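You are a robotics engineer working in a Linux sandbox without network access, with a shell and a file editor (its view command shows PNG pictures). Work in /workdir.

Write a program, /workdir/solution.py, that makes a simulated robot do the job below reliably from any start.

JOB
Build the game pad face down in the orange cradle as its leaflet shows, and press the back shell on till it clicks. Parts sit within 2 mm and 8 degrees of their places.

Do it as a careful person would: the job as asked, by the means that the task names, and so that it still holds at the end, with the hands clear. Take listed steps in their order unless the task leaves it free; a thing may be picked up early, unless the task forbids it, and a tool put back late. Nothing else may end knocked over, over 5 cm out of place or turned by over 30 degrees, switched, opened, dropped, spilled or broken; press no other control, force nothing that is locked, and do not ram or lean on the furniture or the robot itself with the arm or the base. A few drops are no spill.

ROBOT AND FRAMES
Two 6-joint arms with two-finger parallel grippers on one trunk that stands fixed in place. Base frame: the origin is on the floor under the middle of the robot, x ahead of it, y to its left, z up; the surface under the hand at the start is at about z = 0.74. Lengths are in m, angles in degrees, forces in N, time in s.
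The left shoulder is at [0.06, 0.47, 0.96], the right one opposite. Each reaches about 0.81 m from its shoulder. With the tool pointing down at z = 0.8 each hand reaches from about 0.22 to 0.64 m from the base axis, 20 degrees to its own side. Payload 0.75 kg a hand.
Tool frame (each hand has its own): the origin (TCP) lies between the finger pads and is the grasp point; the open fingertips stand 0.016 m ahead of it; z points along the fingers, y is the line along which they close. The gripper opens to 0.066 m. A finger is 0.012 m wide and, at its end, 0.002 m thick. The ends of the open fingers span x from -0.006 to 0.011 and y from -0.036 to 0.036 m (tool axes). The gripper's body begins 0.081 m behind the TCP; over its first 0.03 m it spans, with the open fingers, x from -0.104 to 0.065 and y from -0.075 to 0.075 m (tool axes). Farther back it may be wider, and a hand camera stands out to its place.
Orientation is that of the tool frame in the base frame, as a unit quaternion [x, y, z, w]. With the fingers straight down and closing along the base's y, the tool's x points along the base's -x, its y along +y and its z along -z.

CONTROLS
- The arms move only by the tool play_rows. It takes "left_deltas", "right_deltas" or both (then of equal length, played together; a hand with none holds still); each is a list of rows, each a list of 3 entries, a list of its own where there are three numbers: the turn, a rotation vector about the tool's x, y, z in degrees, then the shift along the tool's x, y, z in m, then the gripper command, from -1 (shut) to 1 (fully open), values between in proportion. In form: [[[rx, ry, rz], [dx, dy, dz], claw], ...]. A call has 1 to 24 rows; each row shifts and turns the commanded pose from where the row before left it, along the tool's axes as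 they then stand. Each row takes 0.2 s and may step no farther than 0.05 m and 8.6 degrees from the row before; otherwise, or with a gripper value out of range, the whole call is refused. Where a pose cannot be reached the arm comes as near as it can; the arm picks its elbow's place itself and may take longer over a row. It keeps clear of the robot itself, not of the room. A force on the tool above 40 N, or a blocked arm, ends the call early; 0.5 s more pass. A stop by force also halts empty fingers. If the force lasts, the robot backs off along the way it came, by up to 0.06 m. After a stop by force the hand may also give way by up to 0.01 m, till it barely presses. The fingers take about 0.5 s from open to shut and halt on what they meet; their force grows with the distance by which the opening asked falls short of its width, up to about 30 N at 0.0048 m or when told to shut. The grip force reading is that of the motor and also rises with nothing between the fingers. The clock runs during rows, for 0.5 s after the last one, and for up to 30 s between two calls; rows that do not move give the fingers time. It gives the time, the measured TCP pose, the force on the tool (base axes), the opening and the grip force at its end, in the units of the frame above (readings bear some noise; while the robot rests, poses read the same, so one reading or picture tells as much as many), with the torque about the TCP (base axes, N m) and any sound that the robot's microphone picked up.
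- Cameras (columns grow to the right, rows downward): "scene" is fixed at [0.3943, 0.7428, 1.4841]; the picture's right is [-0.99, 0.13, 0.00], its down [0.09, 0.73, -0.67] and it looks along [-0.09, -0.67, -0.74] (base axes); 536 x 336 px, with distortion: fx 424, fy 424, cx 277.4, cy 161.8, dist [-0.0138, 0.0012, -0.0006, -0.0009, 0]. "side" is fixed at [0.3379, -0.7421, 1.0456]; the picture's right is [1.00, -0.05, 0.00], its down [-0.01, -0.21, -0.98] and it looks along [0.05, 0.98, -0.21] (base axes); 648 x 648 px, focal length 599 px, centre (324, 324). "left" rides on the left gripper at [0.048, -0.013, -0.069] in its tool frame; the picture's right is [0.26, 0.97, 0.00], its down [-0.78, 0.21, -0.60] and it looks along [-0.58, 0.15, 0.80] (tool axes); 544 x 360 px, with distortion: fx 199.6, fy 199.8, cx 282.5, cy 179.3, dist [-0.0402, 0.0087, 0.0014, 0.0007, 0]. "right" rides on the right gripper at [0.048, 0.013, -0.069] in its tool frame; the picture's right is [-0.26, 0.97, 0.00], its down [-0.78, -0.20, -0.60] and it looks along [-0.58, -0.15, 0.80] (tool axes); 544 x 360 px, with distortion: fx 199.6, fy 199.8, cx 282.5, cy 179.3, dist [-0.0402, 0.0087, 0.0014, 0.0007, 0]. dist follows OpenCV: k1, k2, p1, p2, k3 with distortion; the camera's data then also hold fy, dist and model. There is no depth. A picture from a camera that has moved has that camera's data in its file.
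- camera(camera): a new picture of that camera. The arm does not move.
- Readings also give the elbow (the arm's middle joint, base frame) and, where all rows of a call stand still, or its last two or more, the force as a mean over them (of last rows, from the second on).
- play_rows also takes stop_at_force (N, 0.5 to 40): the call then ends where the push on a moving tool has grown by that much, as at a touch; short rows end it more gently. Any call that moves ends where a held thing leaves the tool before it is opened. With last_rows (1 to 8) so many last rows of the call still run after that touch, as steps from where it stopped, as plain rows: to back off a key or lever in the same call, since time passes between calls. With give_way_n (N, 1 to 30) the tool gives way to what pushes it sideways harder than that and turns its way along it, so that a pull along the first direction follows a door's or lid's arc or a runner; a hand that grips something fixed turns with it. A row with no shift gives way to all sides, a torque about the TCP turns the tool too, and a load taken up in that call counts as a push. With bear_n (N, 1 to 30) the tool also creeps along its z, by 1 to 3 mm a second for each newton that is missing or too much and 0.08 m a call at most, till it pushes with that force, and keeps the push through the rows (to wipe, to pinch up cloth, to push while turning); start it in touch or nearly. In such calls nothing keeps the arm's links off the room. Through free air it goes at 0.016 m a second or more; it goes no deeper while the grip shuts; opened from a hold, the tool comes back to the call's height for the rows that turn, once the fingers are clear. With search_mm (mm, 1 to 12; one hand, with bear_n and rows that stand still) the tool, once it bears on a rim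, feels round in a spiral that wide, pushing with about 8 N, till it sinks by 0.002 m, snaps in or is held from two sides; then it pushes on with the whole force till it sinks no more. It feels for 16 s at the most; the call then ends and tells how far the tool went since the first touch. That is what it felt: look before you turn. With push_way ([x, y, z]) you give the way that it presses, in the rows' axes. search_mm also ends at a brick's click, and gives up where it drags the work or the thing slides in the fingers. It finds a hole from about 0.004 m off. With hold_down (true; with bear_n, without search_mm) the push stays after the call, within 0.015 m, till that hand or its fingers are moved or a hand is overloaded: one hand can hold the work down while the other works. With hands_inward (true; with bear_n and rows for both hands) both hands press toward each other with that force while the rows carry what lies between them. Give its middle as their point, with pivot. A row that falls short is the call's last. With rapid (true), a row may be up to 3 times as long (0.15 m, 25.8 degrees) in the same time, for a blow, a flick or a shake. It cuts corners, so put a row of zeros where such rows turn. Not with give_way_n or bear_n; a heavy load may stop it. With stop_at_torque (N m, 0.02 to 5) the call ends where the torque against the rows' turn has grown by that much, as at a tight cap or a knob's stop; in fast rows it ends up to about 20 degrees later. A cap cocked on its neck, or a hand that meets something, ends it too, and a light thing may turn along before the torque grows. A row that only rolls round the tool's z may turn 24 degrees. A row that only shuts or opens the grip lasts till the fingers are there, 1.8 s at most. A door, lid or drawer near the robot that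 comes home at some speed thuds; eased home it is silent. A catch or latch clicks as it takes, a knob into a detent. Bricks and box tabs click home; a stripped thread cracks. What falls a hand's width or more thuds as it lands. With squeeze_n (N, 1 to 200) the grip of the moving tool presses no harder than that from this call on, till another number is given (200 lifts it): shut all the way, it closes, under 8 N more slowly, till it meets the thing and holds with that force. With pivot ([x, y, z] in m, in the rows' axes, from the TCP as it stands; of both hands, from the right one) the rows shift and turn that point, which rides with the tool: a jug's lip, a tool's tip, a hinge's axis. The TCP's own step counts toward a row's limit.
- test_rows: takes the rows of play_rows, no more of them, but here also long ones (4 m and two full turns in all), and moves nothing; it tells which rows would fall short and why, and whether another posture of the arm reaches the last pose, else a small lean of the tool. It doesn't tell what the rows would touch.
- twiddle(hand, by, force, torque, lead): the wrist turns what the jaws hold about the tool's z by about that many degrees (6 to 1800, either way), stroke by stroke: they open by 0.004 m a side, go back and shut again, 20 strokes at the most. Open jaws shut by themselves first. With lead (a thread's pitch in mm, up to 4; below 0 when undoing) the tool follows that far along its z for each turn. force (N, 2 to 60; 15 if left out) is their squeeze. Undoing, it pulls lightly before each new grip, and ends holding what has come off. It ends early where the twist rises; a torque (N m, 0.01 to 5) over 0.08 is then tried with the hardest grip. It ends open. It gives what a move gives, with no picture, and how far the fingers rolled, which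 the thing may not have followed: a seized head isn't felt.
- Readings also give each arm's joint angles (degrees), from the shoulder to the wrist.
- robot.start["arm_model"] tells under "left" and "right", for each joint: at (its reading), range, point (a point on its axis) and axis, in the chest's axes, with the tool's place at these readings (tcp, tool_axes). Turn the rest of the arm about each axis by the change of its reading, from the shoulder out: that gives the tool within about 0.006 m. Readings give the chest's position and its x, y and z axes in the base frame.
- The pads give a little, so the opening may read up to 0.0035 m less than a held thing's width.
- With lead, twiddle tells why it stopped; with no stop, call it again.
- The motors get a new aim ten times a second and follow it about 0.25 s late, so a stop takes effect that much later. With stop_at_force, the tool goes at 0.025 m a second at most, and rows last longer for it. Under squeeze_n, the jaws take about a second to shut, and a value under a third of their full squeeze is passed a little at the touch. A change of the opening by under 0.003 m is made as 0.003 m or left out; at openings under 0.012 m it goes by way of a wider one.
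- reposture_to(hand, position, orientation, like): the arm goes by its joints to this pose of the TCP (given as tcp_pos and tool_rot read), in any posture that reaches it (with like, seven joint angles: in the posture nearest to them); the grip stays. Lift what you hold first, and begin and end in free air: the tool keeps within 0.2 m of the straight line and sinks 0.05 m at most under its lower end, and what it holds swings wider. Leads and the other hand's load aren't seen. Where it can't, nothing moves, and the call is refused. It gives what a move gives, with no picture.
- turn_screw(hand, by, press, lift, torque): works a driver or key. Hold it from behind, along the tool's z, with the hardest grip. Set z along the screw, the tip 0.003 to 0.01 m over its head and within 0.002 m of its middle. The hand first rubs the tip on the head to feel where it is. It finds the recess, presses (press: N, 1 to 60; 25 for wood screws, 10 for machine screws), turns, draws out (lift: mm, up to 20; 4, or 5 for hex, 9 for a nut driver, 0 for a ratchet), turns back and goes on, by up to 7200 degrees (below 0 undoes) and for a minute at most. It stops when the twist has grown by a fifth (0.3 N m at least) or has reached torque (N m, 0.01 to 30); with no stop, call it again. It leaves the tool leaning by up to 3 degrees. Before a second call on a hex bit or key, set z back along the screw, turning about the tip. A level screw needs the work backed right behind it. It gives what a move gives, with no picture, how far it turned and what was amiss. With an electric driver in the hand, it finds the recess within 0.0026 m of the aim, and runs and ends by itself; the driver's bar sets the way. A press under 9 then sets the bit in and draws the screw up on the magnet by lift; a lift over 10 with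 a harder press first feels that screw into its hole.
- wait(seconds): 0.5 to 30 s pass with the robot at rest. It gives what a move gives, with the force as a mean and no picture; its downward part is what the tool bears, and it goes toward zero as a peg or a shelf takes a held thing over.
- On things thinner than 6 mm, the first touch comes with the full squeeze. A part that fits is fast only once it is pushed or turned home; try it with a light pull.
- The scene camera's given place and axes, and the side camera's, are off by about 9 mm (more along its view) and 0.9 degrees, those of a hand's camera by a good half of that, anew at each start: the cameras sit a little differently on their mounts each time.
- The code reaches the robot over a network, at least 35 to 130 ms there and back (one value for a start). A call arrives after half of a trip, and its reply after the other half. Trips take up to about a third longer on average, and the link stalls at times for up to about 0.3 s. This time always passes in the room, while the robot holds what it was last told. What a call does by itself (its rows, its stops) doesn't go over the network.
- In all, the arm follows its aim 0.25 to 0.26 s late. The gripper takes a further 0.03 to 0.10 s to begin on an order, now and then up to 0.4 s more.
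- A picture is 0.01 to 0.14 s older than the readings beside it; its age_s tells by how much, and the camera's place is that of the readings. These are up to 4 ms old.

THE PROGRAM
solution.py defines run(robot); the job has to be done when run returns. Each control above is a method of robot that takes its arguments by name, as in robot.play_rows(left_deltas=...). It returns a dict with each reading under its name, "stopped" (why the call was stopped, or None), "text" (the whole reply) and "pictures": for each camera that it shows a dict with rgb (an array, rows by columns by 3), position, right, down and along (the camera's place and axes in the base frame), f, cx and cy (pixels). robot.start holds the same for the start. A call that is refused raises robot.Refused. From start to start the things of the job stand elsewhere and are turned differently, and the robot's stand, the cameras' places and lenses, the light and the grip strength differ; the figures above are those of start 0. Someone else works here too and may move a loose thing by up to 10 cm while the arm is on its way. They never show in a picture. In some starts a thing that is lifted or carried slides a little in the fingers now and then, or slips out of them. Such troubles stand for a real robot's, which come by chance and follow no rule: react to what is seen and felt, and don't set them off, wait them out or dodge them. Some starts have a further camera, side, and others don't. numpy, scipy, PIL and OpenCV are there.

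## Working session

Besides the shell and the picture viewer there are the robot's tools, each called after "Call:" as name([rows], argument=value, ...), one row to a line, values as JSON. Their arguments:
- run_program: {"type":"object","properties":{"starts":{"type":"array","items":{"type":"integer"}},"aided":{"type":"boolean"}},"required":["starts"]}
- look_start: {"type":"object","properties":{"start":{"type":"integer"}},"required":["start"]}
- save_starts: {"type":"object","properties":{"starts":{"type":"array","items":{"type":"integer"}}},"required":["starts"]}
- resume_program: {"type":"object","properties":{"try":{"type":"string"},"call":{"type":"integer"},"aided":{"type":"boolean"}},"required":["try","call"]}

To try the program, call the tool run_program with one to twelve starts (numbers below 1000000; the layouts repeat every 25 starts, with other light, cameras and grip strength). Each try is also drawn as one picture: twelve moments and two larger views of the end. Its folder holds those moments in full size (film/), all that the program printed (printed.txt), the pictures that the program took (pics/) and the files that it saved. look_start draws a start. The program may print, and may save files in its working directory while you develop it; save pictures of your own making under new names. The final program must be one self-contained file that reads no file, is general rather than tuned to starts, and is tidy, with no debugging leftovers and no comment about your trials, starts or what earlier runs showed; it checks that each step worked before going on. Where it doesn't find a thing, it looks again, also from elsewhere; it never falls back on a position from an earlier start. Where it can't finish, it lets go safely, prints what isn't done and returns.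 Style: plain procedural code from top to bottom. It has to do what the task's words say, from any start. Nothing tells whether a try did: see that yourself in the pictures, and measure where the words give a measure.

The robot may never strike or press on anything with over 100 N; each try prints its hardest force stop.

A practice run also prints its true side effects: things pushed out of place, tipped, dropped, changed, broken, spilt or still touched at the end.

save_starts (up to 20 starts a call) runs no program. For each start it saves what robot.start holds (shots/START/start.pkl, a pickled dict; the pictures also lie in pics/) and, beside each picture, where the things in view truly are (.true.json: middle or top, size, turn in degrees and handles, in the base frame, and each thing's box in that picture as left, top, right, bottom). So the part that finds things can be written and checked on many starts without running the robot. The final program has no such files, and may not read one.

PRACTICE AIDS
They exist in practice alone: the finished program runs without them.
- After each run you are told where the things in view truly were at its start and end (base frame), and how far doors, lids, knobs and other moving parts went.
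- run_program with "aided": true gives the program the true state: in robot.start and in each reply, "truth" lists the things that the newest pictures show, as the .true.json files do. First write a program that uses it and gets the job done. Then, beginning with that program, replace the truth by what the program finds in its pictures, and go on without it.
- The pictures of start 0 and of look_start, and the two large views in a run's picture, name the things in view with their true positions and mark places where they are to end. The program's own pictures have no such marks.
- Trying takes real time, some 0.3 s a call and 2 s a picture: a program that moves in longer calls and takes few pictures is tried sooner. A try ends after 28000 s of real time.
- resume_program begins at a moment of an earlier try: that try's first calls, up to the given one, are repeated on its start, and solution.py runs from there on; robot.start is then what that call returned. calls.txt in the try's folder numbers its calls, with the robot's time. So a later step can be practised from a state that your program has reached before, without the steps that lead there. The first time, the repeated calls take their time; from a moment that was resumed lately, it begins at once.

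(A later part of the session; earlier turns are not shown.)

```bash
cd /workdir && sed -n 420,500p src/i_job.py; cat src/f_seeing.py
```

```text
    """The front shell is back in the cradle: look at the uppermost of the parts that were in it."""
    for part in job.riders:
        part.done = True
        suppose(job, part, part.seat, variance(1, 0.5), job.shell)
    while job.riders:
        part = job.riders.pop()
        if clearance(height_map(job, part), apply(where(part), [part.size * UP])) > -MM:
            check_seat(job, arm, part)


def advance(job, part):
    """One try at bringing a part into its seat, or to a spot from which it can get there."""
    plan = hover_over(job, part)
    if plan is None:
        return
    if not (move_part(job, plan, part) and check_seat(job, plan.arm, part)):
        if plan.spot is None and part.kind in ("key", "pad") and not job.shell.sure:
            check_shell(job, plan.arm, part)
        return
    job.failed.clear()
    if part.kind == "lid":
        part.done = press_home(job, plan.arm, part)
    elif job.riders:
        check_riders(job, plan.arm)
    elif part is job.shell:
        read_rings(job, plan.arm)


def look_round(job):
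    """Get a first view of the table with both hands. False if the cradle can't be found."""
    for arm, spot in product(job.arms[::-1], FIRST_ROUND):
        survey_from(job, arm, *spot)
    if not search(job, job.cradle):
        return False
    if yaw_of(job.cradle.pose) > 0:
        job.shell.seat = job.shell.seat @ rot("z", 180)
    return True


def still_to_do(job):
    return [part for part in job.parts if part is not job.cradle and not part.done]


def assemble(job):
    """Fit the parts in the leaflet's order, until all are in or one can't be found or fitted."""
    while still_to_do(job):
        part = still_to_do(job)[0]
        if not part.tries: checkpoint(job, part)  #dev
        part.tries += 1
        if part.tries > MOST_TRIES or not search(job, part):
            return
        advance(job, part)


def run(robot):
    job = begin(robot)
    if look_round(job):
        assemble(job)
    for arm in job.arms:
        if not arm.parked:
            travel(job, arm, PARK[arm.hand])
    if still_to_do(job):
        print("The game pad is not finished. Not fitted:", ", ".join(part.name for part in still_to_do(job)))
    else:
        print("The game pad is built and its back shell has clicked home.")



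# ---------------------------------------------------------------- finding and following the parts in the pictures

MAP_CORNER, MAP_SIZE = np.array([0.04, -0.6]), np.array([800, 1200])
STUMP_HEIGHT = 0.008
FREE_MARGIN = 7
TARGET = 0


def camera_pose(picture):
    left, _, right = np.linalg.svd(np.c_[picture["right"], picture["down"], picture["along"]])
    return make_pose(left @ right, picture["position"])


def calibrate_camera(arm, picture):
    """Learn from the open fingers how the camera sits on the hand, and from the mat how it sees colours."""
    view, mount = make_view(picture), inverse(forward(arm.hand, arm.q)) @ camera_pose(picture)
    mesh, doubt, fits = finger_mesh(arm.opening), adjoint(mount) @ variance(0.4, (4, 4, 8)) @ adjoint(mount).T, []
    for depth in np.arange(-15, 22, 3) * MM:
        pose = shift(0, 0, depth) @ inverse(mount)
        for reach in (60, 16):
            pose = best_shift(view, [(FINGERS, mesh, pose)], FINGERS, -UP, reach)[1]
        fits.append(fit_pose(view, [(FINGERS, mesh, pose)], FINGERS, -mount[2, :3], pose, inverse(mount), doubt,
                             WIDE_SEARCH))
    fit = max(filter(None, fits), key=lambda fit: fit.quality)
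    red, green, blue = view.image.transpose(2, 0, 1)
    mat = view.image[(green > 1.15 * red) & (green > 1.02 * blue) & (green > 60)]
    if fit.quality > arm.eye_quality and len(mat) > 10000:
        arm.eye, arm.eye_quality = fit.pose, fit.quality
        arm.gains = np.float32(PAINT["mat"] / np.median(mat, axis=0))
    note("eye", arm.hand, fit.share, fit.quality, arm.gains)  #dev


def tone(colours):
    """Colours on a scale on which light and shade count for little."""
    logs = np.log(np.maximum(np.float32(colours), 0) + 12)
    return logs - 0.75 * logs.mean(axis=-1, keepdims=True)


def unlike(view, paint):
    return np.linalg.norm(view.tones - tone(PAINT[paint]), axis=2)


def look(job, arm):
    """A new picture from a hand's camera."""
    picture = job.robot.camera(camera=arm.hand)["pictures"][arm.hand]
    if arm.eye_quality < 0.5 and arm.opening > 0.06 and not load_of(job, arm):
        calibrate_camera(arm, picture)
    view = make_view(picture)
    view.image *= arm.gains
    view.arm, view.fingers = arm, (FINGERS, finger_mesh(arm.opening), arm.eye)
    view.tones = tone(cv2.GaussianBlur(view.image, (0, 0), 1.2)[::FINE, ::FINE])
    view.hidden = grow(render(view, [view.fingers], np.zeros(2), view.size, 1 / FINE).face > 0, 3)
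    view.mat = (unlike(view, "mat") < 0.14) & ~view.hidden
    return view


def load_of(job, arm):
    return next((part for part in job.parts if part.parent is arm), None)


def world_in(view):
    """Pose of the base frame in the camera."""
    return view.arm.eye @ inverse(where(view.arm))


def on_map(view, mask, height):
    """Which cells of the map, taken at this height over the table, lie in a mask of the picture."""
    pose = world_in(view) @ shift(*MAP_CORNER, TABLE_Z + height)
    lens = np.array([[view.focal, 0, view.centre[0]], [0, view.focal, view.centre[1]], [0, 0, FINE]])
    to_picture = lens @ np.c_[pose[:3, 1] * MM, pose[:3, 0] * MM, pose[:3, 3]]
    steep = rays(view, FINE * np.indices(mask.shape)[::-1].transpose(1, 2, 0)) @ pose[:3, 2] < -0.45
    return cv2.warpPerspective(np.uint8(mask & steep), to_picture, tuple(MAP_SIZE[::-1]),
                               flags=cv2.WARP_INVERSE_MAP | cv2.INTER_NEAREST) > 0


def covered_by(view, parts, paints=PAINT):
    """The pixels that show these paints on these parts, as far as their places are known."""
    bodies = [(TARGET, part.mesh, world_in(view) @ where(part)) for part in parts if part.pose is not None]
    drawing = render(view, bodies, np.zeros(2), view.size, 1 / FINE)
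    wanted = np.array([paint in paints for paint in PAINT])[drawing.paint] & (drawing.owner == TARGET)
    return grow(wanted[drawing.face], 1)


def note_mat(job, view):
    """Mark on the map where a picture shows bare mat, and where it does so with a safe margin."""
    bare = on_map(view, view.mat, 0)
    job.bare |= bare
    job.free |= ~grow(cv2.medianBlur(np.uint8(~bare), 3), FREE_MARGIN)


def note_stumps(job, view):
    """Mark on the map the rests and holders that a close picture shows."""
    strange = (view.tones[..., 1] - view.tones[..., 0] < 0.09) & ~view.hidden & ~grow(covered_by(view, job.parts), 1)
    job.stumps |= on_map(view, strange, STUMP_HEIGHT - MM)
    job.stumps &= ~on_map(view, view.mat, MM)
    note_mat(job, view)


def shape_of(part):
    """A part's mesh as it is now: between the fingers a key is in the shade, and a rubber pad is squashed."""
    mesh, held = SimpleNamespace(**vars(part.mesh)), part.parent is not None and part.parent.kind == "arm"
    if held and part.kind == "key":
        mesh.light = 0.0
    if held and part.kind == "pad":
        across, scale = np.abs(part.pose[1, :3]).argmax(), np.ones(3)
        scale[across] = min(1, (part.parent.opening + 0.4 * MM) / part.size[across])
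        mesh.start, mesh.end, mesh.middle = mesh.start * scale, mesh.end * scale, mesh.middle * scale
    return mesh


def scenery(job, view, part, pose):
    """The bodies to draw for a part at this pose in the camera: itself, the fingers and its neighbours."""
    def cone(thing, at):
        distance = norm(at[:3, 3])
        return at[:3, 3] / distance, np.arcsin(min(1, (norm(thing.size) / 2 + 0.012) / distance))

    bodies, camera = [(TARGET, shape_of(part), pose), view.fingers], world_in(view)
    axis, width = cone(part, pose)
    for other in job.parts:
        if other is not part and other.pose is not None:
            at = camera @ where(other)
            other_axis, other_width = cone(other, at)
            if axis @ other_axis > np.cos(width + other_width):
                bodies.append((TARGET + 1, other.mesh, at))
    return bodies


def believable(fit, share):
    """Whether about this share of a fit's edges is in the picture, in the right colours. Of many, fewer will do."""
    return (fit is not None and fit.share > share - min(fit.count / 4000, 0.15) and fit.count >= 10
            and fit.support.min() > share - 0.4 and fit.tint < 0.06)


def refit(view, bodies, fit, prior, doubt):
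    """Where the picture doesn't bear out a fit's turn or place, try again from either side of it."""
    start, length = fit.pose, np.ptp(bodies[0][1].start[:, 0])
    strides = np.diag([0, 0, 0.01 / length, 0.003 + 0.06 * length, 0.004, 0])[2:5]
    for axis, step in product(np.argsort(fit.support), (1, -1, 2, -2)):
        if fit.share > 0.25 and fit.count > 40 and fit.support[axis] < 0.5:
            guess = start @ from_twist(step * strides[axis])
            other = fit_pose(view, bodies, TARGET, world_in(view)[:3, 2], guess, prior, doubt, WIDE_SEARCH)
            fit = other if other and other.quality > fit.quality else fit
    return fit


def take_in(job, view, part, fit):
    """Correct the filter by a fit. Blur distorts a small thing, so its distance and its turn count for less."""
    pose, matrix = relative(job, view.arm, part)
    surprise, middle = to_twist(inverse(view.arm.eye @ pose) @ fit.pose), shift(0, 0, part.size[2] / 2)
    sight = inverse(fit.pose @ middle)[:3, 3]
    pixels = part.size.max() * view.focal / norm(sight)
    blur = 1.2 / pixels + (13 / pixels) ** 2
    noise = variance(0.05 + 35 * blur, 0.7 * norm(sight))
    noise[3:, 3:] += np.outer(sight, sight) * blur ** 2
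    correct(job, matrix, fit.information, fit.information @ surprise + fit.pull,
            adjoint(middle) @ noise @ adjoint(middle).T)


def track(job, view, part, share=0.62, quality=0.0):
    """Fit a part near where it is expected, and correct the filter by it. False if it isn't seen there."""
    pose, matrix = relative(job, view.arm, part)
    pose, up = view.arm.eye @ pose, world_in(view)[:3, 2]
    if pose[2, 3] < 0.02:
        return False
    doubt = 4 * matrix @ job.doubt @ matrix.T + variance(0.5, 0.5)
    bodies = scenery(job, view, part, pose)
    reach = np.clip(np.sqrt(np.trace(doubt[3:, 3:])) * view.focal / pose[2, 3], 8, 80)
    fit = fit_pose(view, bodies, TARGET, up, pose, pose, doubt, CLOSE_SEARCH) if reach < 14 else None
    if not believable(fit, 0.85):
        guess = best_shift(view, bodies, TARGET, up, reach)[1]
        wide = fit_pose(view, bodies, TARGET, up, guess, pose, doubt, WIDE_SEARCH)
        fit = max(filter(None, (fit, wide)), key=lambda fit: fit.quality, default=None)
        fit = fit and refit(view, bodies, fit, pose, doubt)
    note_fit("track", job, view, part, fit, pose)  #dev
    if not believable(fit, share) or fit.quality < quality:
        return False
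    surprise = to_twist(inverse(pose) @ fit.pose)
    if surprise @ np.linalg.solve(doubt, surprise) > 12:
        return False
    take_in(job, view, part, fit)
    return True


def track_loosely(job, view, part, slot, doubt):
    """Track a part. If that fails, try again with so much more doubt about these states of the filter."""
    if track(job, view, part):
        return True
    if part.parent is view.arm: note("SLIPPED?", truth_of(part))  #dev
    job.doubt[np.ix_(slot, slot)] += doubt
    found = track(job, view, part, 0.75, 0.42)
    job.doubt[np.ix_(slot, slot)] -= doubt * (not found)
    return found


def middle_of(part):
    return apply(where(part), part.size * UP / 2)


def spot_under(part):
    return shift(*middle_of(part)[:2], TABLE_Z) @ rot("z", yaw_of(where(part)))


def lose(job, part):
    """The part is not where it was thought to be. It may now lie any way round, and on other things."""
    part.missed.append(spot_under(part))
    part.sure, part.done, part.upset = False, False, True
    suppose(job, part, None, 0)


def patches(job, view, part):
    """Patches of a part's colour and about its size, the likeliest first, as poses on the table under them."""
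    distance, colour, heights = unlike(view, part.paint), tone(PAINT[part.paint]), height_map(job, part)
    others = [other for other in job.parts if other is not part]
    alike = [paint for paint in PAINT if not part.upset or norm(tone(PAINT[paint]) - colour) < 0.3]
    mask = (distance < unlike(view, "mat")) & (distance < 0.2 + 0.4 * norm(colour - colour.mean())) & ~view.hidden
    _, labels, stats, _ = cv2.connectedComponentsWithStats(np.uint8(mask & ~covered_by(view, others, alike)))
    camera, familiar, found = inverse(world_in(view)), view.mat | covered_by(view, others), []
    for label in 1 + np.flatnonzero(stats[1:, cv2.CC_STAT_AREA] >= 10):
        blob = labels == label
        ways = rays(view, FINE * np.argwhere(blob)[:, ::-1]) @ camera[:3, :3].T
        if ways[:, 2].max() > -0.15:
            continue
        for level in TABLE_Z + np.array([0.026, 0.018, 0.01]):
            points = camera[:2, 3] + ways[:, :2] * (level - camera[2, 3]) / ways[:, 2:]
            if part.upset and np.median(heights[cells(points)]) > level - 0.01:
                break
        (x, y), sides, angle = cv2.minAreaRect(np.float32(points))
        misfit = norm(np.log((np.sort(sides) + 0.004) / (np.sort(part.size[:2]) + 0.004)))
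        if misfit < 0.7 and 0.17 < x < 0.76 and abs(y) < 0.52:
            rim = grow(blob, 5) & ~grow(blob, 2) & ~view.hidden
            surround = familiar[rim].sum() / (rim.sum() + 1)
            if surround > 0.3:
                pose = shift(x, y, TABLE_Z) @ rot("z", angle + 90 * (sides[1] > sides[0]))
                found.append((misfit + 3 * np.median(distance[blob]) - surround, pose))
    return [pose for _, pose in sorted(found, key=lambda entry: entry[0])]


def laid_down(part, turn):
    """The pose, over a spot, of a part that lies there turned like this."""
    return shift(*-apply(turn, part.size * UP / 2)[:2], -apply(turn, part.mesh.start)[:, 2].min()) @ turn


def resting_poses(part, rise):
    """The ways a part may lie on something this high at a spot, and the doubt about them in the spot's axes."""
    period, uneven = 360 // part.turns, rise > MM or part.kind in ("pad", "board")
    doubt = variance((8, 8, 15), (15, 15, 4)) if uneven else variance((0.05, 0.05, 15), (15, 15, 0.05))
    if part.kind == "key":
        turns = [rot("z", turn) for turn in range(0, period, 15)]
        if part.upset:
            turns += [turn @ rot("x", 180) for turn in turns]
            turns += [rot("z", turn) @ rot(axis, 80) for turn in range(0, 360, 20) for axis in "xy"[:1 + period // 180]]
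        return [shift(0, 0, rise) @ laid_down(part, turn) for turn in turns], doubt
    turns = [base + extra for base in range(0, period, 90 if part.kind == "pad" else 180) for extra in (-7, 0, 7)]
    leans = [("x", 0)] + [("x", 16), ("x", -16)] * int(uneven) + [("y", 16), ("y", -16)] * (part.kind == "pad")
    return [shift(0, 0, max(rise, 0.006 * uneven)) @ rot("z", turn) @ rot(*lean) for turn in turns for lean in leans], doubt


def recognise(job, view, part, spot, reach=0.008):
    """Try each way the part may lie near a spot on the table, and adopt the best if the picture bears it out."""
    camera, hand = world_in(view), sensitivity(job, view.arm)
    up, depth, others = camera[:3, 2], (camera @ spot)[2, 3], scenery(job, view, part, camera @ spot)[1:]
    if depth < 0.03:
        return False
    rise = np.percentile(height_map(job, part)[cells(apply(spot, part.mesh.start))], 70) - TABLE_Z if part.upset else 0
    (restings, spot_doubt), guesses, fits = resting_poses(part, rise), [], []

    def attempt(pose, doubt, fit=None):
        bodies, sway = [(TARGET, part.mesh, pose)] + others, adjoint(inverse(pose) @ view.arm.eye) @ hand
        seen_doubt = doubt + sway @ job.doubt @ sway.T
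        fit = (refit(view, bodies, fit, pose, seen_doubt) if fit
               else fit_pose(view, bodies, TARGET, up, pose, pose, seen_doubt, WIDE_SEARCH))
        note_fit("recognise", job, view, part, fit, pose)  #dev
        if fit and fit.tint < 0.06 and fit.count > part.upset * min(part.size[0] * view.focal / depth, 60):
            fits.append((pose, doubt, fit, seen_doubt))
            fits.sort(key=lambda entry: -entry[2].quality)

    for resting in restings:
        bodies, turn = [(TARGET, part.mesh, camera @ spot @ resting)] + others, adjoint(inverse(resting))
        guesses.append((*best_shift(view, bodies, TARGET, up, (reach + 0.15 * part.size[0]) * view.focal / depth),
                        turn @ spot_doubt @ turn.T))
    for _, pose, doubt in sorted(guesses, key=lambda guess: -guess[0])[:8 if part.upset else 3]:
        attempt(pose, doubt)
    if fits and part.turns == 1:
        attempt(fits[0][2].pose @ rot("z", 180), fits[0][1])
    if not fits or fits[0][2].share < 0.4:
        return False
    attempt(*fits[0][:3])
    pose, doubt, fit, seen_doubt = fits[0]
    if not believable(fit, 0.62 if part.kind == "board" else 0.7):
        return False
    surprise = to_twist(inverse(pose) @ fit.pose)
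    expected = surprise @ np.linalg.solve(seen_doubt, surprise) < 20
    suppose(job, part, inverse(camera) @ pose, doubt if expected else variance(10, 10))
    take_in(job, view, part, fit)
    part.sure = norm(fit.pose[:3, 3]) < 0.19
    return True


def discover(job, view, part):
    """Look for a part anywhere in a picture, except where it was often sought in vain."""
    spots = [spot for spot in patches(job, view, part)
             if sum(norm((spot - place)[:2, 3]) < 0.02 for place in part.missed) < 3]
    found = any(recognise(job, view, part, spot) for spot in spots[:3])
    part.sure = False
    return found
```

```bash
cd /workdir && cat src/c_models.py src/d_vision.py
```

```text
# ---------------------------------------------------------------- the game pad, its cradle and the fingers

PAINT = {"mat": (96, 135, 116), "vague": (30, 30, 30), "finger": (30, 32, 30), "navy": (72, 80, 108),
         "cradle": (205, 125, 62), "steel": (170, 170, 170), "black": (58, 57, 60), "charcoal": (78, 78, 84),
         "yellow": (220, 185, 70), "orange": (225, 125, 55), "teal": (50, 155, 150), "purple": (130, 70, 175),
         "white": (215, 213, 205), "grey": (145, 145, 150), "lime": (120, 190, 118), "pink": (222, 140, 160),
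         "green": (55, 140, 85)}
BUTTON_COLOURS = ("orange", "teal", "white", "purple")
BUTTON_HOLES = ((-55, 10), (-35, 10), (-55, -10), (-35, -10))
FINGERTIP = np.array([4.9, 0, 16.46]) * MM


def pin(x, y, boss, boss_top, width, waist, top):
    levels = [(circle(size, x, y, 12), z) for size, z in ((width, boss_top), (width, waist), (0.54 * width, top))]
    return slab("navy", circle(boss, x, y, 16), 3, boss_top) + loft("navy", levels)


def front_shell_faces(ring_colours):
    inside = rounded(159.1, 49.1, 8.4)
    round_holes = [circle(12, x, y) for x, y in BUTTON_HOLES]
    menu_holes = [box(12.45, 6.05, x, -11) for x in (-9.5, 9.5)]
    cross_holes = [cross(26.7, 9.7, 45)]
    faces = (slab("navy", rounded(168, 58.1, 12.9), 0, 14, [inside])
             + slab("navy", rounded(162.2, 52.3, 10), 14, 16.6, [inside])
             + slab("navy", inside, 0, 3, round_holes + menu_holes + cross_holes)
             + slab("navy", rounded(38, 38, 1.5, -45), 3, 8.9, round_holes)
             + slab("navy", rounded(38, 12, 1.5, 0, -11), 3, 8.9, menu_holes)
             + slab("navy", rounded(32, 32, 1.5, 45), 3, 8.9, cross_holes))
    for colour, (x, y), hole in zip(ring_colours, BUTTON_HOLES, round_holes):
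        faces += slab(colour, circle(17.7, x, y), 8.9, 9.1, [hole])
    for x, y in ((45, 19), (45, -19), (-45, 19), (-45, -19), (12, 3), (-12, 3)):
        faces += pin(x, y, 5.6, 11.5, 3.15, 12.3, 16.1)
    return faces + pin(72, 6, 8, 16.1, 4, 21, 23) + pin(-72, 6, 8, 16.1, 4, 21, 23)


def guide(length, width, x, y, outward):
    """A block of the cradle with its inner top edge cut away."""
    foot, (dx, dy) = box(length, width, x, y), 2.5 * np.array(outward)
    top = box(length - abs(dx), width - abs(dy), x + dx / 2, y + dy / 2)
    return loft("cradle", [(foot, 5), (foot, 14.3), (top, 17.4)])


def cradle_faces():
    faces = slab("cradle", rounded(200, 84, 6), 0, 5)
    for end in (-1, 1):
        faces += slab("cradle", box(18, 58, 75 * end), 5, 11) + slab("cradle", box(6, 6.6, 0, 25.6 * end), 5, 11)
        faces += guide(7, 28, 88 * end, 0, (end, 0))
        for side in (-1, 1):
            faces += slab("steel", circle(5.6, 93.1 * end, 34 * side, 16), 5, 6.2)
            faces += guide(16, 7, 64.1 * end, 33 * side, (0, side))
    return faces


def key_faces(colour, stem, flange, stem_length, height):
    return slab(colour, stem, 0, stem_length) + slab(colour, flange, stem_length, height)


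def pad_faces(colour, length, width, holes, domes):
    faces = slab(colour, rounded(length, width, 3), 0, 2, [circle(3.7, x, y, 12) for x, y in holes])
    for x, y in domes:
        faces += loft(colour, [(circle(11.4, x, y, 16), 2), (circle(5.8, x, y, 16), 3.95)])
        faces += slab("black", circle(4.8, x, y, 12), 3.95, 4.1)
    return faces


def board_faces():
    return (slab("green", rounded(153, 43, 5), 0, 1.8, [circle(4.65, x, 6, 16) for x in (-72, 72)])
            + slab("white", box(27.8, 13.8, 0, 11), 1.8, 10.8) + slab("steel", circle(20, 38, -6), 1.8, 6.7)
            + slab("black", box(20, 5.6, -36, -8), 1.8, 5))


def back_shell_faces():
    outline = rounded(168, 58, 12.8)
    return loft("charcoal", [(outline, 0), (outline, 16), (rounded(167.6, 57.6, 12.8), 16.8)])


def finger_levels(opening, side):
    """Cross sections of one finger in the tool's frame, from its root to its tip."""
    sections = ((-68, -26, 24, 7, 27), (-51, -23, 30, 6, 25), (-40, -19.5, 28, 5.3, 21), (-30, -15.5, 20, 4.4, 18),
                (-20, -13.04, 17.12, 3.49, 14.1), (16.46, 0, 9.87, -0.06, 1.69))
    return [(box(front - rear, thick, (front + rear) / 2, side * (opening / MM / 2 + gap + thick / 2)), z)
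            for z, rear, front, gap, thick in sections]


def finger_mesh(opening):
    faces = []
    for side in (1, -1):
        levels = finger_levels(opening, side)
        faces += loft("finger", levels[-2:]) + loft("vague", levels[:-1])
    return make_mesh(faces)


# Lengths in mm. bite: how far the fingertips pass the point gripped; floor: the lowest they may come, over the
# part's foot; play: how well it is lined up over its guides. Heights over the seat: it meets the guides at gate,
# surely is in them below inside, is released at let_go and is never aimed under lowest. squeeze: the grip in N.
KINDS = {
    "cradle": {},
    "shell": dict(bite=4, floor=3, play=1.0, gate=6.4, inside=3.5, let_go=0.8, lowest=-1.2, squeeze=25),
    "key": dict(bite=3.5, floor=5, play=0.5, gate=12.4, inside=9.6, let_go=7.7, lowest=6.8, squeeze=30),
    "pad": dict(bite=2.5, floor=-1.5, play=0.7, gate=4.6, inside=2.8, let_go=1.5, lowest=-0.5, squeeze=10),
    "board": dict(bite=3, floor=3.5, play=0.7, gate=6.9, inside=3.5, let_go=1, lowest=-1, squeeze=20),
    "lid": dict(bite=4, floor=4, play=0.5, gate=2.6, inside=1.9, let_go=1.3, lowest=-0.7, squeeze=25),
}


def make_part(name, kind, faces, turns, seat, grips):
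    """turns: how many turns about z look alike; grips: (x, y, z, turn of the hand, width)."""
    mesh = make_mesh(faces)
    return SimpleNamespace(name=name, kind=kind, mesh=mesh, paint=faces[0][0], size=np.ptp(mesh.start, axis=0),
                           turns=turns, seat=shift(*np.array(seat) * MM), grips=grips, pose=None, parent=None,
                           sure=False, upset=False, done=False, tries=0, missed=[], **KINDS[kind])


def make_parts():
    """The cradle, then the parts in the order of the leaflet."""
    across = [(x, 0, 9, turn, 58) for turn in (0, 180) for x in (0, -20, 20, -38, 38)]
    pins = (0, 19), (0, -19)
    sides = [(0, y, 1, 90, 38) for y in (0, -6, 6, -10, 10)] + [(x, 0, 1, 0, 46) for x in (0, -8, 8)]
    menu_key = key_faces("yellow", box(11.4, 5.2), box(15, 9.4), 11.4, 13.8)
    return [
        make_part("cradle", "cradle", cradle_faces(), 2, (0, 0, 0), []),
        make_part("front shell", "shell", front_shell_faces(["steel"] * 4), 1, (0, 0, 11), across),
        *[make_part(name, "key", menu_key, 2, (x, -11, -2.5), [(0, 0, 12.6, 0, 9.4), (0, 0, 12.6, 90, 15)])
          for name, x in (("first menu key", -9.5), ("second menu key", 9.5))],
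        make_part("direction key", "key", key_faces("black", cross(25.3, 8.3), circle(30, corners=32), 12.4, 14.6),
                  4, (45, 0, -3.5), [(0, 0, 13.5, turn, 30) for turn in range(0, 90, 15)]),
        *[make_part(colour + " button", "key", key_faces(colour, circle(11), circle(15), 12.4, 14.4),
                    24, (0, 0, -3.3), [(0, 0, 13.4, 0, 15)]) for colour in BUTTON_COLOURS],
        make_part("menu contact pad", "pad", pad_faces("pink", 36, 26, ((12, 8), (-12, 8)), ((9.5, -6), (-9.5, -6))),
                  1, (0, -5, 11.5), [(0, y, 1, turn, 36) for y in (6.5, 3, 0, -4) for turn in (90, 270)]
                  + [(x, 0, 1, turn, 26) for x in (0, -7, 7) for turn in (0, 180)]),
        make_part("direction contact pad", "pad", pad_faces("grey", 38, 46, pins, circle(2, corners=4) * (10, 9.5)),
                  2, (45, 0, 11.5), sides),
        make_part("button contact pad", "pad", pad_faces("lime", 38, 46, pins, box(20, 20)), 2, (-45, 0, 11.5), sides),
        make_part("circuit board", "board", board_faces(), 1, (0, 0, 16.1),
                  [(0, 11, 7, turn, 27.8 if turn % 180 else 13.8) for turn in range(0, 360, 90)]),
        make_part("back shell", "lid", back_shell_faces(), 2, (0, 0, 14), across[:5]),
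    ]


# ---------------------------------------------------------------- drawing the model as a camera would see it

FINE = 2
FINGERS = -2
MAT = -1


def make_view(picture):
    """The picture without lens distortion, at FINE times its size."""
    rows, columns = picture["rgb"].shape[:2]
    lens = np.array([[picture["f"], 0, picture["cx"]], [0, picture.get("fy", picture["f"]), picture["cy"]], [0, 0, 1]])
    focal, centre = picture["f"] * FINE, np.array([picture["cx"], picture["cy"]]) * FINE
    ideal = np.array([[focal, 0, centre[0]], [0, focal, centre[1]], [0, 0, 1]])
    maps = cv2.initUndistortRectifyMap(lens, np.array(picture.get("dist", np.zeros(5)), float), None, ideal,
                                       (columns * FINE, rows * FINE), cv2.CV_32FC1)
    image = cv2.remap(picture["rgb"].astype(np.float32), *maps, cv2.INTER_CUBIC, borderMode=cv2.BORDER_REPLICATE)
    return SimpleNamespace(image=image, focal=focal, centre=centre, size=np.array(image.shape[1::-1]))


def project(view, points):
    return points[..., :2] / np.maximum(points[..., 2:], 0.002) * view.focal + view.centre


def rays(view, pixels):
    return np.concatenate([(pixels - view.centre) / view.focal, np.ones(np.shape(pixels)[:-1] + (1,))], axis=-1)


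def counted(first, counts):
    """Which run each entry belongs to, and its value, for runs first, first + 1, ... of these lengths."""
    run = np.repeat(np.arange(len(counts)), counts)
    return run, np.arange(len(run)) + np.repeat(first - np.cumsum(counts) + counts, counts)


def render(view, bodies, corner, size, zoom=1.0):
    """Rasterise (owner, mesh, pose in the camera) bodies: the face and 1 / depth at each pixel of a window."""
    width, height = int(size[0] * zoom), int(size[1] * zoom)
    lens = SimpleNamespace(focal=view.focal * zoom, centre=(view.centre - corner + 0.5) * zoom - 0.5)
    nearest = np.zeros(width * height, np.int64)
    owners, paints, normals = [[MAT]], [[0]], [np.zeros((1, 3))]
    for owner, mesh, pose in bodies:
        normal = mesh.normal @ pose[:3, :3].T
        offset = np.sum(normal * apply(pose, mesh.middle), axis=1)
        facing = offset[mesh.face] < -1e-6
        a, b, face = apply(pose, mesh.start[facing]), apply(pose, mesh.end[facing]), mesh.face[facing]
        cut = (a[:, 2] < 0.002) != (b[:, 2] < 0.002)
        knee = a[cut] + (b[cut] - a[cut]) * (0.002 - a[cut, 2:]) / (b[cut, 2:] - a[cut, 2:])
        a, b = project(lens, np.vstack([a[~cut], a[cut], knee])), project(lens, np.vstack([b[~cut], knee, b[cut]]))
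        face = np.r_[face[~cut], face[cut], face[cut]]
        ends = np.clip(np.ceil(np.sort(np.c_[a[:, 1], b[:, 1]])), 0, height).astype(int)
        edge, row = counted(ends[:, 0], ends[:, 1] - ends[:, 0])
        x = a[edge, 0] + (row - a[edge, 1]) * (b - a)[edge, 0] / (b - a)[edge, 1]
        order = np.lexsort((x, row, face[edge]))
        x = np.clip(np.ceil(x[order]), 0, width).astype(int).reshape(-1, 2)
        row, face = row[order[::2]], face[edge[order[::2]]]
        plane = normal[face] / offset[face, None] * 1e7
        near = np.sum(plane * rays(lens, np.c_[x[:, 0], row]), axis=1).astype(np.int64) << 16
        slope = (plane[:, 0] / lens.focal).astype(np.int64) << 16
        span, step = counted(0, x[:, 1] - x[:, 0])
        np.maximum.at(nearest, (row * width + x[:, 0])[span] + step,
                      (near + face + sum(map(len, owners)))[span] + slope[span] * step)
        owners.append([owner] * len(normal))
        paints.append(mesh.paint)
        normals.append(normal * mesh.light)
    nearest = nearest.reshape(height, width)
    return SimpleNamespace(face=(nearest & 0xFFFF).astype(np.int32), near=(nearest >> 16).astype(np.float32) / 1e7,
                           owner=np.concatenate(owners), paint=np.concatenate(paints), normal=np.vstack(normals))


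def shade(drawing, up):
    """Expected colour of each face under light from above."""
    level = np.where(drawing.owner == MAT, 1.0, drawing.normal @ up)
    return (np.array(list(PAINT.values()))[drawing.paint] * (0.6 + 0.4 * level[:, None])).astype(np.float32)


def sums_by(index, values, count):
    return np.stack([np.bincount(index, values[:, c], count) for c in range(values.shape[1])], axis=1)


def adapt_colours(drawing, colour, image, inner):
    """Face colours as the picture shows them at the inner pixels; thin faces follow others of their paint."""
    face = drawing.face[inner]
    seen, area = sums_by(face, image[inner], len(colour)), np.bincount(face, minlength=len(colour))[:, None]
    expected = colour * area
    gain = (seen.sum() + 1) / (expected.sum() + 1)
    paint_gain = ((sums_by(drawing.paint, seen, len(PAINT)) + 500 * gain)
                  / (sums_by(drawing.paint, expected, len(PAINT)) + 500))
    return ((seen + 6 * colour * paint_gain[drawing.paint]) / (area + 6)).astype(np.float32)


def grow(mask, pixels):
    return cv2.dilate(mask.astype(np.uint8), np.ones((2 * pixels + 1,) * 2, np.uint8)) > 0


def slopes(image):
    return cv2.Sobel(image, cv2.CV_32F, 1, 0, scale=1 / 8), cv2.Sobel(image, cv2.CV_32F, 0, 1, scale=1 / 8)


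def window_for(view, bodies, owner, margin):
    """Corner and size of the part of the picture round a body, or None if it is out of view."""
    points = np.vstack([apply(pose, mesh.start) for who, mesh, pose in bodies if who == owner])
    pixels = project(view, points)
    low = np.maximum(pixels.min(axis=0) - margin, 0).astype(int) // 4 * 4
    high = np.minimum(pixels.max(axis=0) + margin, view.size).astype(int) // 4 * 4
    return (low, high - low) if points[:, 2].max() > 0.02 and np.all(high - low >= 16) else None


def cut_out(view, corner, size):
    return view.image[corner[1]:corner[1] + size[1], corner[0]:corner[0] + size[0]]


# ---------------------------------------------------------------- matching the drawing to the picture

CLOSE_SEARCH = ((10, True), (5, True))
WIDE_SEARCH = ((16, False), (8, True), (5, True))
PLAIN_EDGE = np.exp(-np.arange(-5, 6) ** 2 / 6).astype(np.float32)


def edge_field(image):
    """Colour gradients, saturated so that faint and strong edges count nearly alike."""
    field = np.dstack(slopes(cv2.GaussianBlur(image, (0, 0), 0.9)))
    return field / np.sqrt(np.sum(field ** 2, axis=2, keepdims=True) + 36)


def best_shift(view, bodies, owner, up, reach):
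    """Slide the first body, level, over the picture by up to reach pixels: the best score and its pose there."""
    window, pose = window_for(view, bodies, owner, 8), bodies[0][2]
    if window is None:
        return 0.0, pose
    corner, size = window
    step = 4 if size.prod() > 60000 else 2
    reach = int(np.ceil(reach / step))
    drawing = render(view, bodies, corner, size, 2 / step)
    who = drawing.owner[drawing.face[::2, ::2]]
    drawn = edge_field(cv2.resize(shade(drawing, up)[drawing.face], None, fx=0.5, fy=0.5, interpolation=cv2.INTER_AREA))
    drawn *= (grow(who == owner, 1) & ~(grow(who == FINGERS, 2) & (owner != FINGERS)))[..., None]
    around = size + 2 * reach * step
    seen = cv2.getRectSubPix(view.image, tuple(map(int, around)), tuple(map(float, corner + (size - 1) / 2)))
    seen = edge_field(cv2.resize(seen, tuple(map(int, around // step)), interpolation=cv2.INTER_AREA))
    score = sum(cv2.matchTemplate(seen[..., c:c + 3].copy(), drawn[..., c:c + 3].copy(), cv2.TM_CCORR) for c in (0, 3))
    pixels = (np.array(np.unravel_index(score.argmax(), score.shape))[::-1] - reach) * step
    edge = (who == owner) & (np.sum(drawn ** 2, axis=2) > 0.3)
    if not edge.any():
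        return 0.0, pose
    middle = rays(view, corner + step * np.argwhere(edge).mean(axis=0)[::-1]) / drawing.near[::2, ::2][edge].mean()
    ray = rays(view, project(view, middle) + pixels)
    return float(score.max() / (np.sum(drawn ** 2) + 5)), shift(*ray * (up @ middle) / (up @ ray) - middle) @ pose


def profiles(image, pixels, normals, half):
    """Colour slopes across edges, averaged a little along them."""
    across = np.arange(-half - 1, half + 2)[None, :, None] * normals[:, None]
    total = 0
    for side in (-2, 0, 2):
        places = (pixels[:, None] + across + side * normals[:, None, ::-1] * (1, -1)).astype(np.float32)
        total = total + cv2.remap(image, places, None, cv2.INTER_LINEAR, borderMode=cv2.BORDER_REPLICATE)
    return (total[:, 2:] - total[:, :-2]) / 6


def match_edges(view, bodies, owner, up, reach, adapt):
    """Points on the body's drawn edges, and how well the picture fits at each offset across them."""
    window = window_for(view, bodies, owner, 14)
    if window is None:
        return None
    corner, size = window
    drawing = render(view, bodies, corner, size)
    colour = shade(drawing, up)
    sharp = colour[drawing.face]
    jump = np.zeros(drawing.face.shape, bool)
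    jump[:, 1:] |= cv2.transform(cv2.absdiff(sharp[:, 1:], sharp[:, :-1]), np.ones((1, 3))) > 18
    jump[1:] |= cv2.transform(cv2.absdiff(sharp[1:], sharp[:-1]), np.ones((1, 3))) > 18
    who = drawing.owner[drawing.face]
    vague = drawing.paint[drawing.face] == list(PAINT).index("vague")
    usable = jump & grow(who == owner, 1) & ~grow(vague | (who == FINGERS) & (owner != FINGERS), 6)
    row, column = np.nonzero(usable[8:-8, 8:-8])
    keep = np.unique(row // 3 * size[0] + column // 3, return_index=True)[1]
    keep = keep[np.linspace(0, len(keep) - 1, min(len(keep), 1200)).astype(int)]
    row, column = row[keep] + 8, column[keep] + 8
    beside = np.array([(0, 0), (0, -1), (-1, 0)])
    side = beside[drawing.near[row[:, None] + beside[:, 0], column[:, None] + beside[:, 1]].argmax(axis=1)]
    row, column = row + side[:, 0], column + side[:, 1]
    own = who[row, column] == owner
    row, column = row[own], column[own]
    if len(row) < 12:
        return None
    inner = ~grow(jump, 2)
    adapted = adapt_colours(drawing, colour, cut_out(view, corner, size), inner)
    faces = drawing.face[inner & (who == owner)]
    tint = np.median(off_colour(adapted[faces], colour[faces])) if len(faces) else 0.0
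    colour = adapted if adapt else colour
    if size.prod() < 50000:
        drawn = cv2.resize(colour[render(view, bodies, corner, size, 2).face], None, fx=0.5, fy=0.5,
                           interpolation=cv2.INTER_AREA)
    else:
        drawn = colour[drawing.face]
    dx, dy = slopes(cv2.GaussianBlur(sharp, (0, 0), 1.5))
    patch = np.mgrid[-2:3, -2:3].reshape(2, 1, -1)
    dx, dy = (d[row[:, None] + patch[0], column[:, None] + patch[1]] for d in (dx, dy))
    angle = 0.5 * np.arctan2(2 * np.sum(dx * dy, axis=(1, 2)), np.sum(dx * dx - dy * dy, axis=(1, 2)))
    normals, pixels = np.c_[np.cos(angle), np.sin(angle)], np.c_[column, row].astype(float)
    taper = np.hanning(13)[1:-1].astype(np.float32)
    model = profiles(cv2.GaussianBlur(drawn, (0, 0), 1.4), pixels, normals, 5)
    seen = profiles(view.image, pixels + corner, normals, 5 + reach)
    seen = np.lib.stride_tricks.sliding_window_view(seen, len(taper), axis=1)
    shared = np.einsum("nsck,nkc->ns", seen, model * taper[:, None])
    seen_power = np.einsum("nsck,nsck,k->ns", seen, seen, taper)
    model_power = np.einsum("nkc,nkc,k->n", model, model, taper)[:, None]
    fit = shared / np.sqrt((seen_power + 0.08 * model_power + 15) * (model_power + 15))
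    if adapt:
        step = np.einsum("nsck,k->nsc", seen, PLAIN_EDGE * taper) / np.sqrt(PLAIN_EDGE ** 2 @ taper)
        single = np.sum(np.einsum("nkc,k->nc", model, PLAIN_EDGE * taper) ** 2, axis=1)[:, None] + 15
        single = single > 0.85 * model_power * (PLAIN_EDGE ** 2 @ taper)
        fit = np.maximum(fit, 0.75 * single * np.linalg.norm(step, axis=2) / np.sqrt(seen_power + 20))
    points = rays(view, pixels + corner) / drawing.near[row, column, None]
    return SimpleNamespace(points=points, pixels=pixels + corner, normals=normals, fit=fit, tint=float(tint))


def off_colour(seen, painted):
    """How far colours are from their paint, allowing for shade and for glare."""
    seen, painted = ((colours + 8) / np.sum(colours + 8, axis=-1, keepdims=True) - 1 / 3 for colours in (seen, painted))
    strength = np.sum(seen * painted, axis=-1, keepdims=True) / (np.sum(painted ** 2, axis=-1, keepdims=True) + 1e-9)
    return np.linalg.norm(seen - np.clip(strength, 0.4, 1.4) * painted, axis=-1)


def edge_offsets(edges, expected, spread):
    """For each edge point the best fitting offset near the expected one, and how well it fits."""
    reach = edges.fit.shape[1] // 2
    before, fit, after = edges.fit[:, :-2], edges.fit[:, 1:-1], edges.fit[:, 2:]
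    offsets = np.arange(1 - reach, reach) + 0.5 * (after - before) / np.maximum(2 * fit - before - after, 1e-6)
    merit = np.where((fit >= before) & (fit > after), fit, 0) / (1 + ((offsets - expected[:, None]) / spread) ** 2 / 4)
    best = np.arange(len(fit)), merit.argmax(axis=1)
    return np.where(merit[best] > 0, offsets[best], 0), np.where(merit[best] > 0, fit[best], 0)


def edge_motion(view, edges, pose, local):
    """How far edge points have moved across their edges at this pose, and how that changes with the pose."""
    points = apply(pose, local)
    moved = np.sum((project(view, points) - edges.pixels) * edges.normals, axis=1)
    along = np.c_[edges.normals, -np.sum(edges.normals * points[:, :2], axis=1) / points[:, 2]]
    along = (along * view.focal / points[:, 2:]) @ pose[:3, :3]
    return moved, np.c_[np.cross(local, along), along]


def fit_pose(view, bodies, owner, up, pose, prior, doubt, passes):
    """Refine a body's pose in the camera from the picture's edges, given a prior pose and its covariance."""
    stiffness, drawn_at = np.linalg.inv(doubt), next(p for who, _, p in bodies if who == owner)
    for reach, adapt in passes:
        moved = [(who, mesh, pose @ inverse(drawn_at) @ p if who == owner else p) for who, mesh, p in bodies]
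        edges = match_edges(view, moved, owner, up, reach, adapt)
        if edges is None:
            return None
        local = apply(inverse(pose), edges.points)
        noise = 0.6 ** 2 * (1 + len(local) / 100)
        for spread in np.geomspace(reach / 2, 0.7, 8):
            expected, jacobian = edge_motion(view, edges, pose, local)
            offsets, fit = edge_offsets(edges, expected, spread)
            error = offsets - expected
            weight = np.clip(fit * 2 - 0.8, 0, 1) ** 2 / (1 + (error / spread / 1.5) ** 2) ** 2
            information = jacobian.T @ (jacobian * weight[:, None]) / noise
            pull = jacobian.T @ (weight * error) / noise
            step = np.linalg.solve(information + stiffness, pull - stiffness @ to_twist(inverse(prior) @ pose))
            pose = pose @ from_twist(step)
    good = (fit > 0.55) & (np.abs(error) < 1.5)
    telling = (jacobian[:, 2:5] / (np.abs(local[:, :2]).max(), 1, 1) * edges.points[:, 2:] / view.focal) ** 2
    return SimpleNamespace(pose=pose, information=information, pull=pull - information @ step, share=good.mean(),
                           count=int(good.sum()), tint=edges.tint, quality=float(weight.mean()),
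                           support=(good @ telling + 1) / (telling.sum(axis=0) + 1))
```

```bash
cd /workdir && cat src/a_kin.py src/b_mesh.py src/e_belief.py
```

```text
from itertools import permutations, product
from types import SimpleNamespace

import cv2
import numpy as np
from scipy.spatial.transform import Rotation

MM = 0.001
TABLE_Z = 0.74
HANDS = ("left", "right")
UP = np.array([0.0, 0.0, 1.0])


# ---------------------------------------------------------------- poses

def rot(axis, degrees):
    c, s = np.cos(np.radians(degrees)), np.sin(np.radians(degrees))
    i, j = {"x": (1, 2), "y": (2, 0), "z": (0, 1)}[axis]
    pose = np.eye(4)
    pose[i, i], pose[i, j], pose[j, i], pose[j, j] = c, -s, s, c
    return pose


def shift(x, y, z):
    pose = np.eye(4)
    pose[:3, 3] = x, y, z
    return pose


def make_pose(axes, origin):
    pose = np.eye(4)
    pose[:3, :3], pose[:3, 3] = axes, origin
    return pose


def inverse(pose):
    return make_pose(pose[:3, :3].T, -pose[:3, :3].T @ pose[:3, 3])


def apply(pose, points):
    return np.asarray(points) @ pose[:3, :3].T + pose[:3, 3]


def from_twist(twist):
    """Pose of a rotation vector (radians) followed by a translation."""
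    return make_pose(cv2.Rodrigues(np.array(twist[:3], float))[0], twist[3:])


def to_twist(pose):
    return np.r_[Rotation.from_matrix(pose[:3, :3]).as_rotvec(), pose[:3, 3]]


def adjoint(pose):
    """Matrix that takes a small twist from the pose's own frame to the frame it is given in."""
    matrix = np.kron(np.eye(2), pose[:3, :3])
    matrix[3:, :3] = np.cross(pose[:3, 3], pose[:3, :3].T).T
    return matrix


def twist_scale(degrees, millimetres):
    return np.r_[np.radians(np.ones(3) * degrees), np.ones(3) * millimetres * MM]


def variance(degrees, millimetres):
    return np.diag(twist_scale(degrees, millimetres) ** 2)


def norm(vector):
    return float(np.linalg.norm(vector))


def wrap(degrees, period=360.0):
    return (degrees + period / 2) % period - period / 2


def yaw_of(pose):
    return float(np.degrees(np.arctan2(pose[1, 0], pose[0, 0])))


def tilt_of(pose):
    return float(np.degrees(np.arccos(np.clip(pose[2, 2], -1, 1))))


def angle_between(a, b):
    return float(np.degrees(np.arccos(np.clip((np.sum(a[:3, :3] * b[:3, :3]) - 1) / 2, -1, 1))))


# ---------------------------------------------------------------- arm kinematics

SHOULDER = {"left": np.array([0.06, 0.47, 0.96]), "right": np.array([0.06, -0.47, 0.96])}
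UPPER_ARM, FOREARM, HAND_LENGTH, UPPER_ARM_BEND = 0.3059, 0.3, 0.2, 11.23
JOINT_LOW = np.array([-110.0, -60.0, 25.0, -95.0, 16.0, -168.0])
JOINT_HIGH = np.array([110.0, 67.0, 160.0, 95.0, 118.0, 168.0])
DOWN = rot("y", 180)


def forward(hand, q):
    """Tool pose for the six moving joints (degrees, signs as on the right arm)."""
    upper, fore = np.radians(q[1] + UPPER_ARM_BEND), np.radians(q[1] + q[2])
    wrist = shift(UPPER_ARM * np.sin(upper) + FOREARM * np.sin(fore), 0,
                  UPPER_ARM * np.cos(upper) + FOREARM * np.cos(fore))
    return (shift(*SHOULDER[hand]) @ rot("z", q[0]) @ wrist @ rot("y", q[1] + q[2]) @ rot("z", q[3])
            @ rot("y", q[4]) @ rot("z", q[5]) @ shift(0, 0, HAND_LENGTH))


def joints_for(hand, pose):
    """Joint angles (elbow up) that give a tool pose, or that stretch toward it if it is too far away."""
    wrist = pose[:3, 3] - HAND_LENGTH * pose[:3, 2] - SHOULDER[hand]
    cosine = np.clip((wrist @ wrist - UPPER_ARM ** 2 - FOREARM ** 2) / (2 * UPPER_ARM * FOREARM), -1, 0.99)
    bend = np.arccos(cosine)
    upper = (np.arctan2(np.hypot(wrist[0], wrist[1]), wrist[2])
             - np.arctan2(FOREARM * np.sin(bend), UPPER_ARM + FOREARM * cosine))
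    waist = np.degrees(np.arctan2(wrist[1], wrist[0]))
    shoulder, elbow = np.degrees(upper) - UPPER_ARM_BEND, np.degrees(bend) + UPPER_ARM_BEND
    m = (rot("z", waist) @ rot("y", shoulder + elbow))[:3, :3].T @ pose[:3, :3]
    wrist_angles = np.arctan2(m[1, 2], m[0, 2]), np.arccos(np.clip(m[2, 2], -1, 1)), np.arctan2(m[2, 1], -m[2, 0])
    return np.r_[waist, shoulder, elbow, np.degrees(wrist_angles)]


def slopes_of(function, values):
    """How the pose that a function gives twists, in its own frame, with each of the values."""
    back = inverse(function(values))
    return np.array([to_twist(back @ function(values + step)) for step in 1e-4 * np.eye(len(values))]).T / 1e-4


def gravity_loads(q):
    """The weight's torque on each joint, in arbitrary units."""
    def height(angles):
        tool = forward("right", angles)
        return (UPPER_ARM * np.cos(np.radians(angles[1] + UPPER_ARM_BEND))
                + 1.6 * (tool[2, 3] - HAND_LENGTH * tool[2, 2]) + 0.1 * tool[2, 2])

    return (height(q) - np.array([height(q + step) for step in 0.01 * np.eye(6)])) / np.radians(0.01)


# ---------------------------------------------------------------- shapes (mm, in each thing's own frame)

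def box(length, width, x=0.0, y=0.0):
    return np.array([(1, -1), (1, 1), (-1, 1), (-1, -1)]) * (length / 2, width / 2) + (x, y)


def circle(diameter, x=0.0, y=0.0, corners=24):
    angles = np.arange(corners) * 2 * np.pi / corners
    return np.c_[np.cos(angles), np.sin(angles)] * diameter / 2 + (x, y)


def rounded(length, width, radius, x=0.0, y=0.0):
    angles = np.radians(np.add.outer([-90, 0, 90, 180], np.linspace(0, 90, 5))).ravel()
    centres = np.repeat(box(length - 2 * radius, width - 2 * radius, x, y), 5, axis=0)
    return centres + radius * np.c_[np.cos(angles), np.sin(angles)]


def cross(span, arm, x=0.0, y=0.0):
    corners = np.outer(1j ** np.arange(4), [span - arm * 1j, span + arm * 1j, arm + arm * 1j]).ravel() / 2
    return np.c_[corners.real + x, corners.imag + y]


def at_height(outline, z):
    return np.c_[outline, np.full(len(outline), z)]


def walls(lower, upper):
    return [[np.array([lower[i - 1], lower[i], upper[i], upper[i - 1]])] for i in range(len(lower))]


def loft(colour, levels, holes=()):
    """Faces of a solid through (outline, height) levels, with holes right through it."""
    rings = [at_height(outline, z) for outline, z in levels]
    low = [at_height(hole, levels[0][1]) for hole in holes]
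    high = [at_height(hole, levels[-1][1]) for hole in holes]
    faces = [[rings[-1]] + high, [rings[0][::-1]] + low]
    for lower, upper in zip(rings, rings[1:]):
        faces += walls(lower, upper)
    for lower, upper in zip(low, high):
        faces += walls(lower[::-1], upper[::-1])
    return [(colour, loops) for loops in faces]


def slab(colour, outline, bottom, top, holes=()):
    return loft(colour, [(outline, bottom), (outline, top)], holes)


def make_mesh(faces):
    """Arrays (m) of the edges and planes of a list of (colour, loops) faces."""
    loops = [(i, loop * MM) for i, (_, face) in enumerate(faces) for loop in face]
    normal = np.array([np.cross(face[0], np.roll(face[0], -1, axis=0)).sum(axis=0) for _, face in faces])
    return SimpleNamespace(
        start=np.vstack([loop for _, loop in loops]),
        end=np.vstack([np.roll(loop, -1, axis=0) for _, loop in loops]),
        face=np.concatenate([np.full(len(loop), i) for i, loop in loops]),
        normal=normal / np.linalg.norm(normal, axis=1, keepdims=True),
        middle=np.array([face[0].mean(axis=0) * MM for _, face in faces]),
        paint=np.array([list(PAINT).index(colour) for colour, _ in faces]), light=1.0)


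# ---------------------------------------------------------------- where things are: one Kalman filter for all

# An arm's errors: joint offsets and the give of shoulder and elbow (degrees), the place of its base, a fixed twist
# of the tool, and a twist that drifts as the posture changes.
DRIFT = twist_scale(0.25, 0.7)
ARM_DOUBT = np.r_[0.8, 1.0, 1.2, 2.0, 2.0, 2.0, 0.5, 1.0, 3 * MM, 3 * MM, 4 * MM, twist_scale(0.3, 1.0), DRIFT]
TOOL_OFFSET = np.array([0, 0, 0, -1.1, 0, -2.5]) * MM


def tool_pose(arm, q, errors=None):
    """Where the tool truly is when the motors read q."""
    errors = arm.errors if errors is None else errors
    upper, fore = np.sin(np.radians([q[1] + UPPER_ARM_BEND, q[1] + q[2]]))
    give = np.r_[0, errors[6] * (0.8 * upper + 0.5 * fore), errors[7] * 0.5 * fore, 0, 0, 0]
    return (shift(*errors[8:11]) @ forward(arm.hand, q + errors[:6] + give)
            @ from_twist(TOOL_OFFSET + errors[11:17] + errors[17:]))


def motor_angles(arm, pose):
    """What the motors read when the tool truly is at this pose."""
    q = joints_for(arm.hand, pose)
    for _ in range(4):
        q = joints_for(arm.hand, forward(arm.hand, q) @ inverse(tool_pose(arm, q)) @ pose)
    return q


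def arm_moved(job, arm, q):
    keep, slot = np.exp(-(0.6 + norm((q - arm.q) * (1.5, 1.5, 1, 0.7, 0.7, 0.4))) / 60), arm.slot[17:]
    arm.q = q
    arm.errors[17:] *= keep
    job.doubt[slot] *= keep
    job.doubt[:, slot] *= keep
    job.doubt[slot, slot] += (1 - keep ** 2) * DRIFT ** 2


def where(thing):
    """Pose in the base frame of a hand or a part."""
    if thing.kind == "arm":
        return tool_pose(thing, thing.q)
    return thing.pose if thing.parent is None else where(thing.parent) @ thing.pose


def sensitivity(job, thing):
    """How the pose of a hand or a part twists with each state of the filter."""
    matrix = np.zeros((6, len(job.doubt)))
    if thing.kind == "arm":
        matrix[:, thing.slot] = slopes_of(lambda errors: tool_pose(thing, thing.q, errors), thing.errors)
        return matrix
    matrix[:, thing.slot] = np.eye(6)
    return matrix if thing.parent is None else matrix + adjoint(inverse(thing.pose)) @ sensitivity(job, thing.parent)


def relative(job, frame, part):
    """Pose of a part as seen from a hand, another part or (None) the base, and its sensitivity."""
    if frame is None:
        return where(part), sensitivity(job, part)
    pose = inverse(where(frame)) @ where(part)
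    return pose, sensitivity(job, part) - adjoint(inverse(pose)) @ sensitivity(job, frame)


def loosen(job, part, doubt):
    job.doubt[np.ix_(part.slot, part.slot)] += doubt


def attach(job, part, parent):
    """From now on the part rides with this hand or part, or (None) stays on the table."""
    change = np.eye(len(job.doubt))
    part.pose, change[part.slot] = relative(job, parent, part)
    part.parent, job.doubt = parent, change @ job.doubt @ change.T


def suppose(job, part, pose, doubt, parent=None):
    """Drop what was known about a part and start from this pose."""
    part.pose, part.parent = pose, parent
    job.doubt[part.slot] = 0
    job.doubt[:, part.slot] = 0
    loosen(job, part, doubt)


def correct(job, matrix, information, pull, noise):
    """Take in a measurement of matrix @ state, given by its information and its weighted surprise."""
    shared = job.doubt @ matrix.T
    gain = shared @ np.linalg.inv(information @ (matrix @ shared + noise) + np.eye(len(matrix)))
    job.doubt -= gain @ information @ shared.T
    job.doubt = (job.doubt + job.doubt.T) / 2
    step = gain @ pull
    for arm in job.arms:
        arm.errors = arm.errors + step[arm.slot]
    for part in job.parts:
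        if part.pose is not None:
            part.pose = part.pose @ from_twist(step[part.slot])
```

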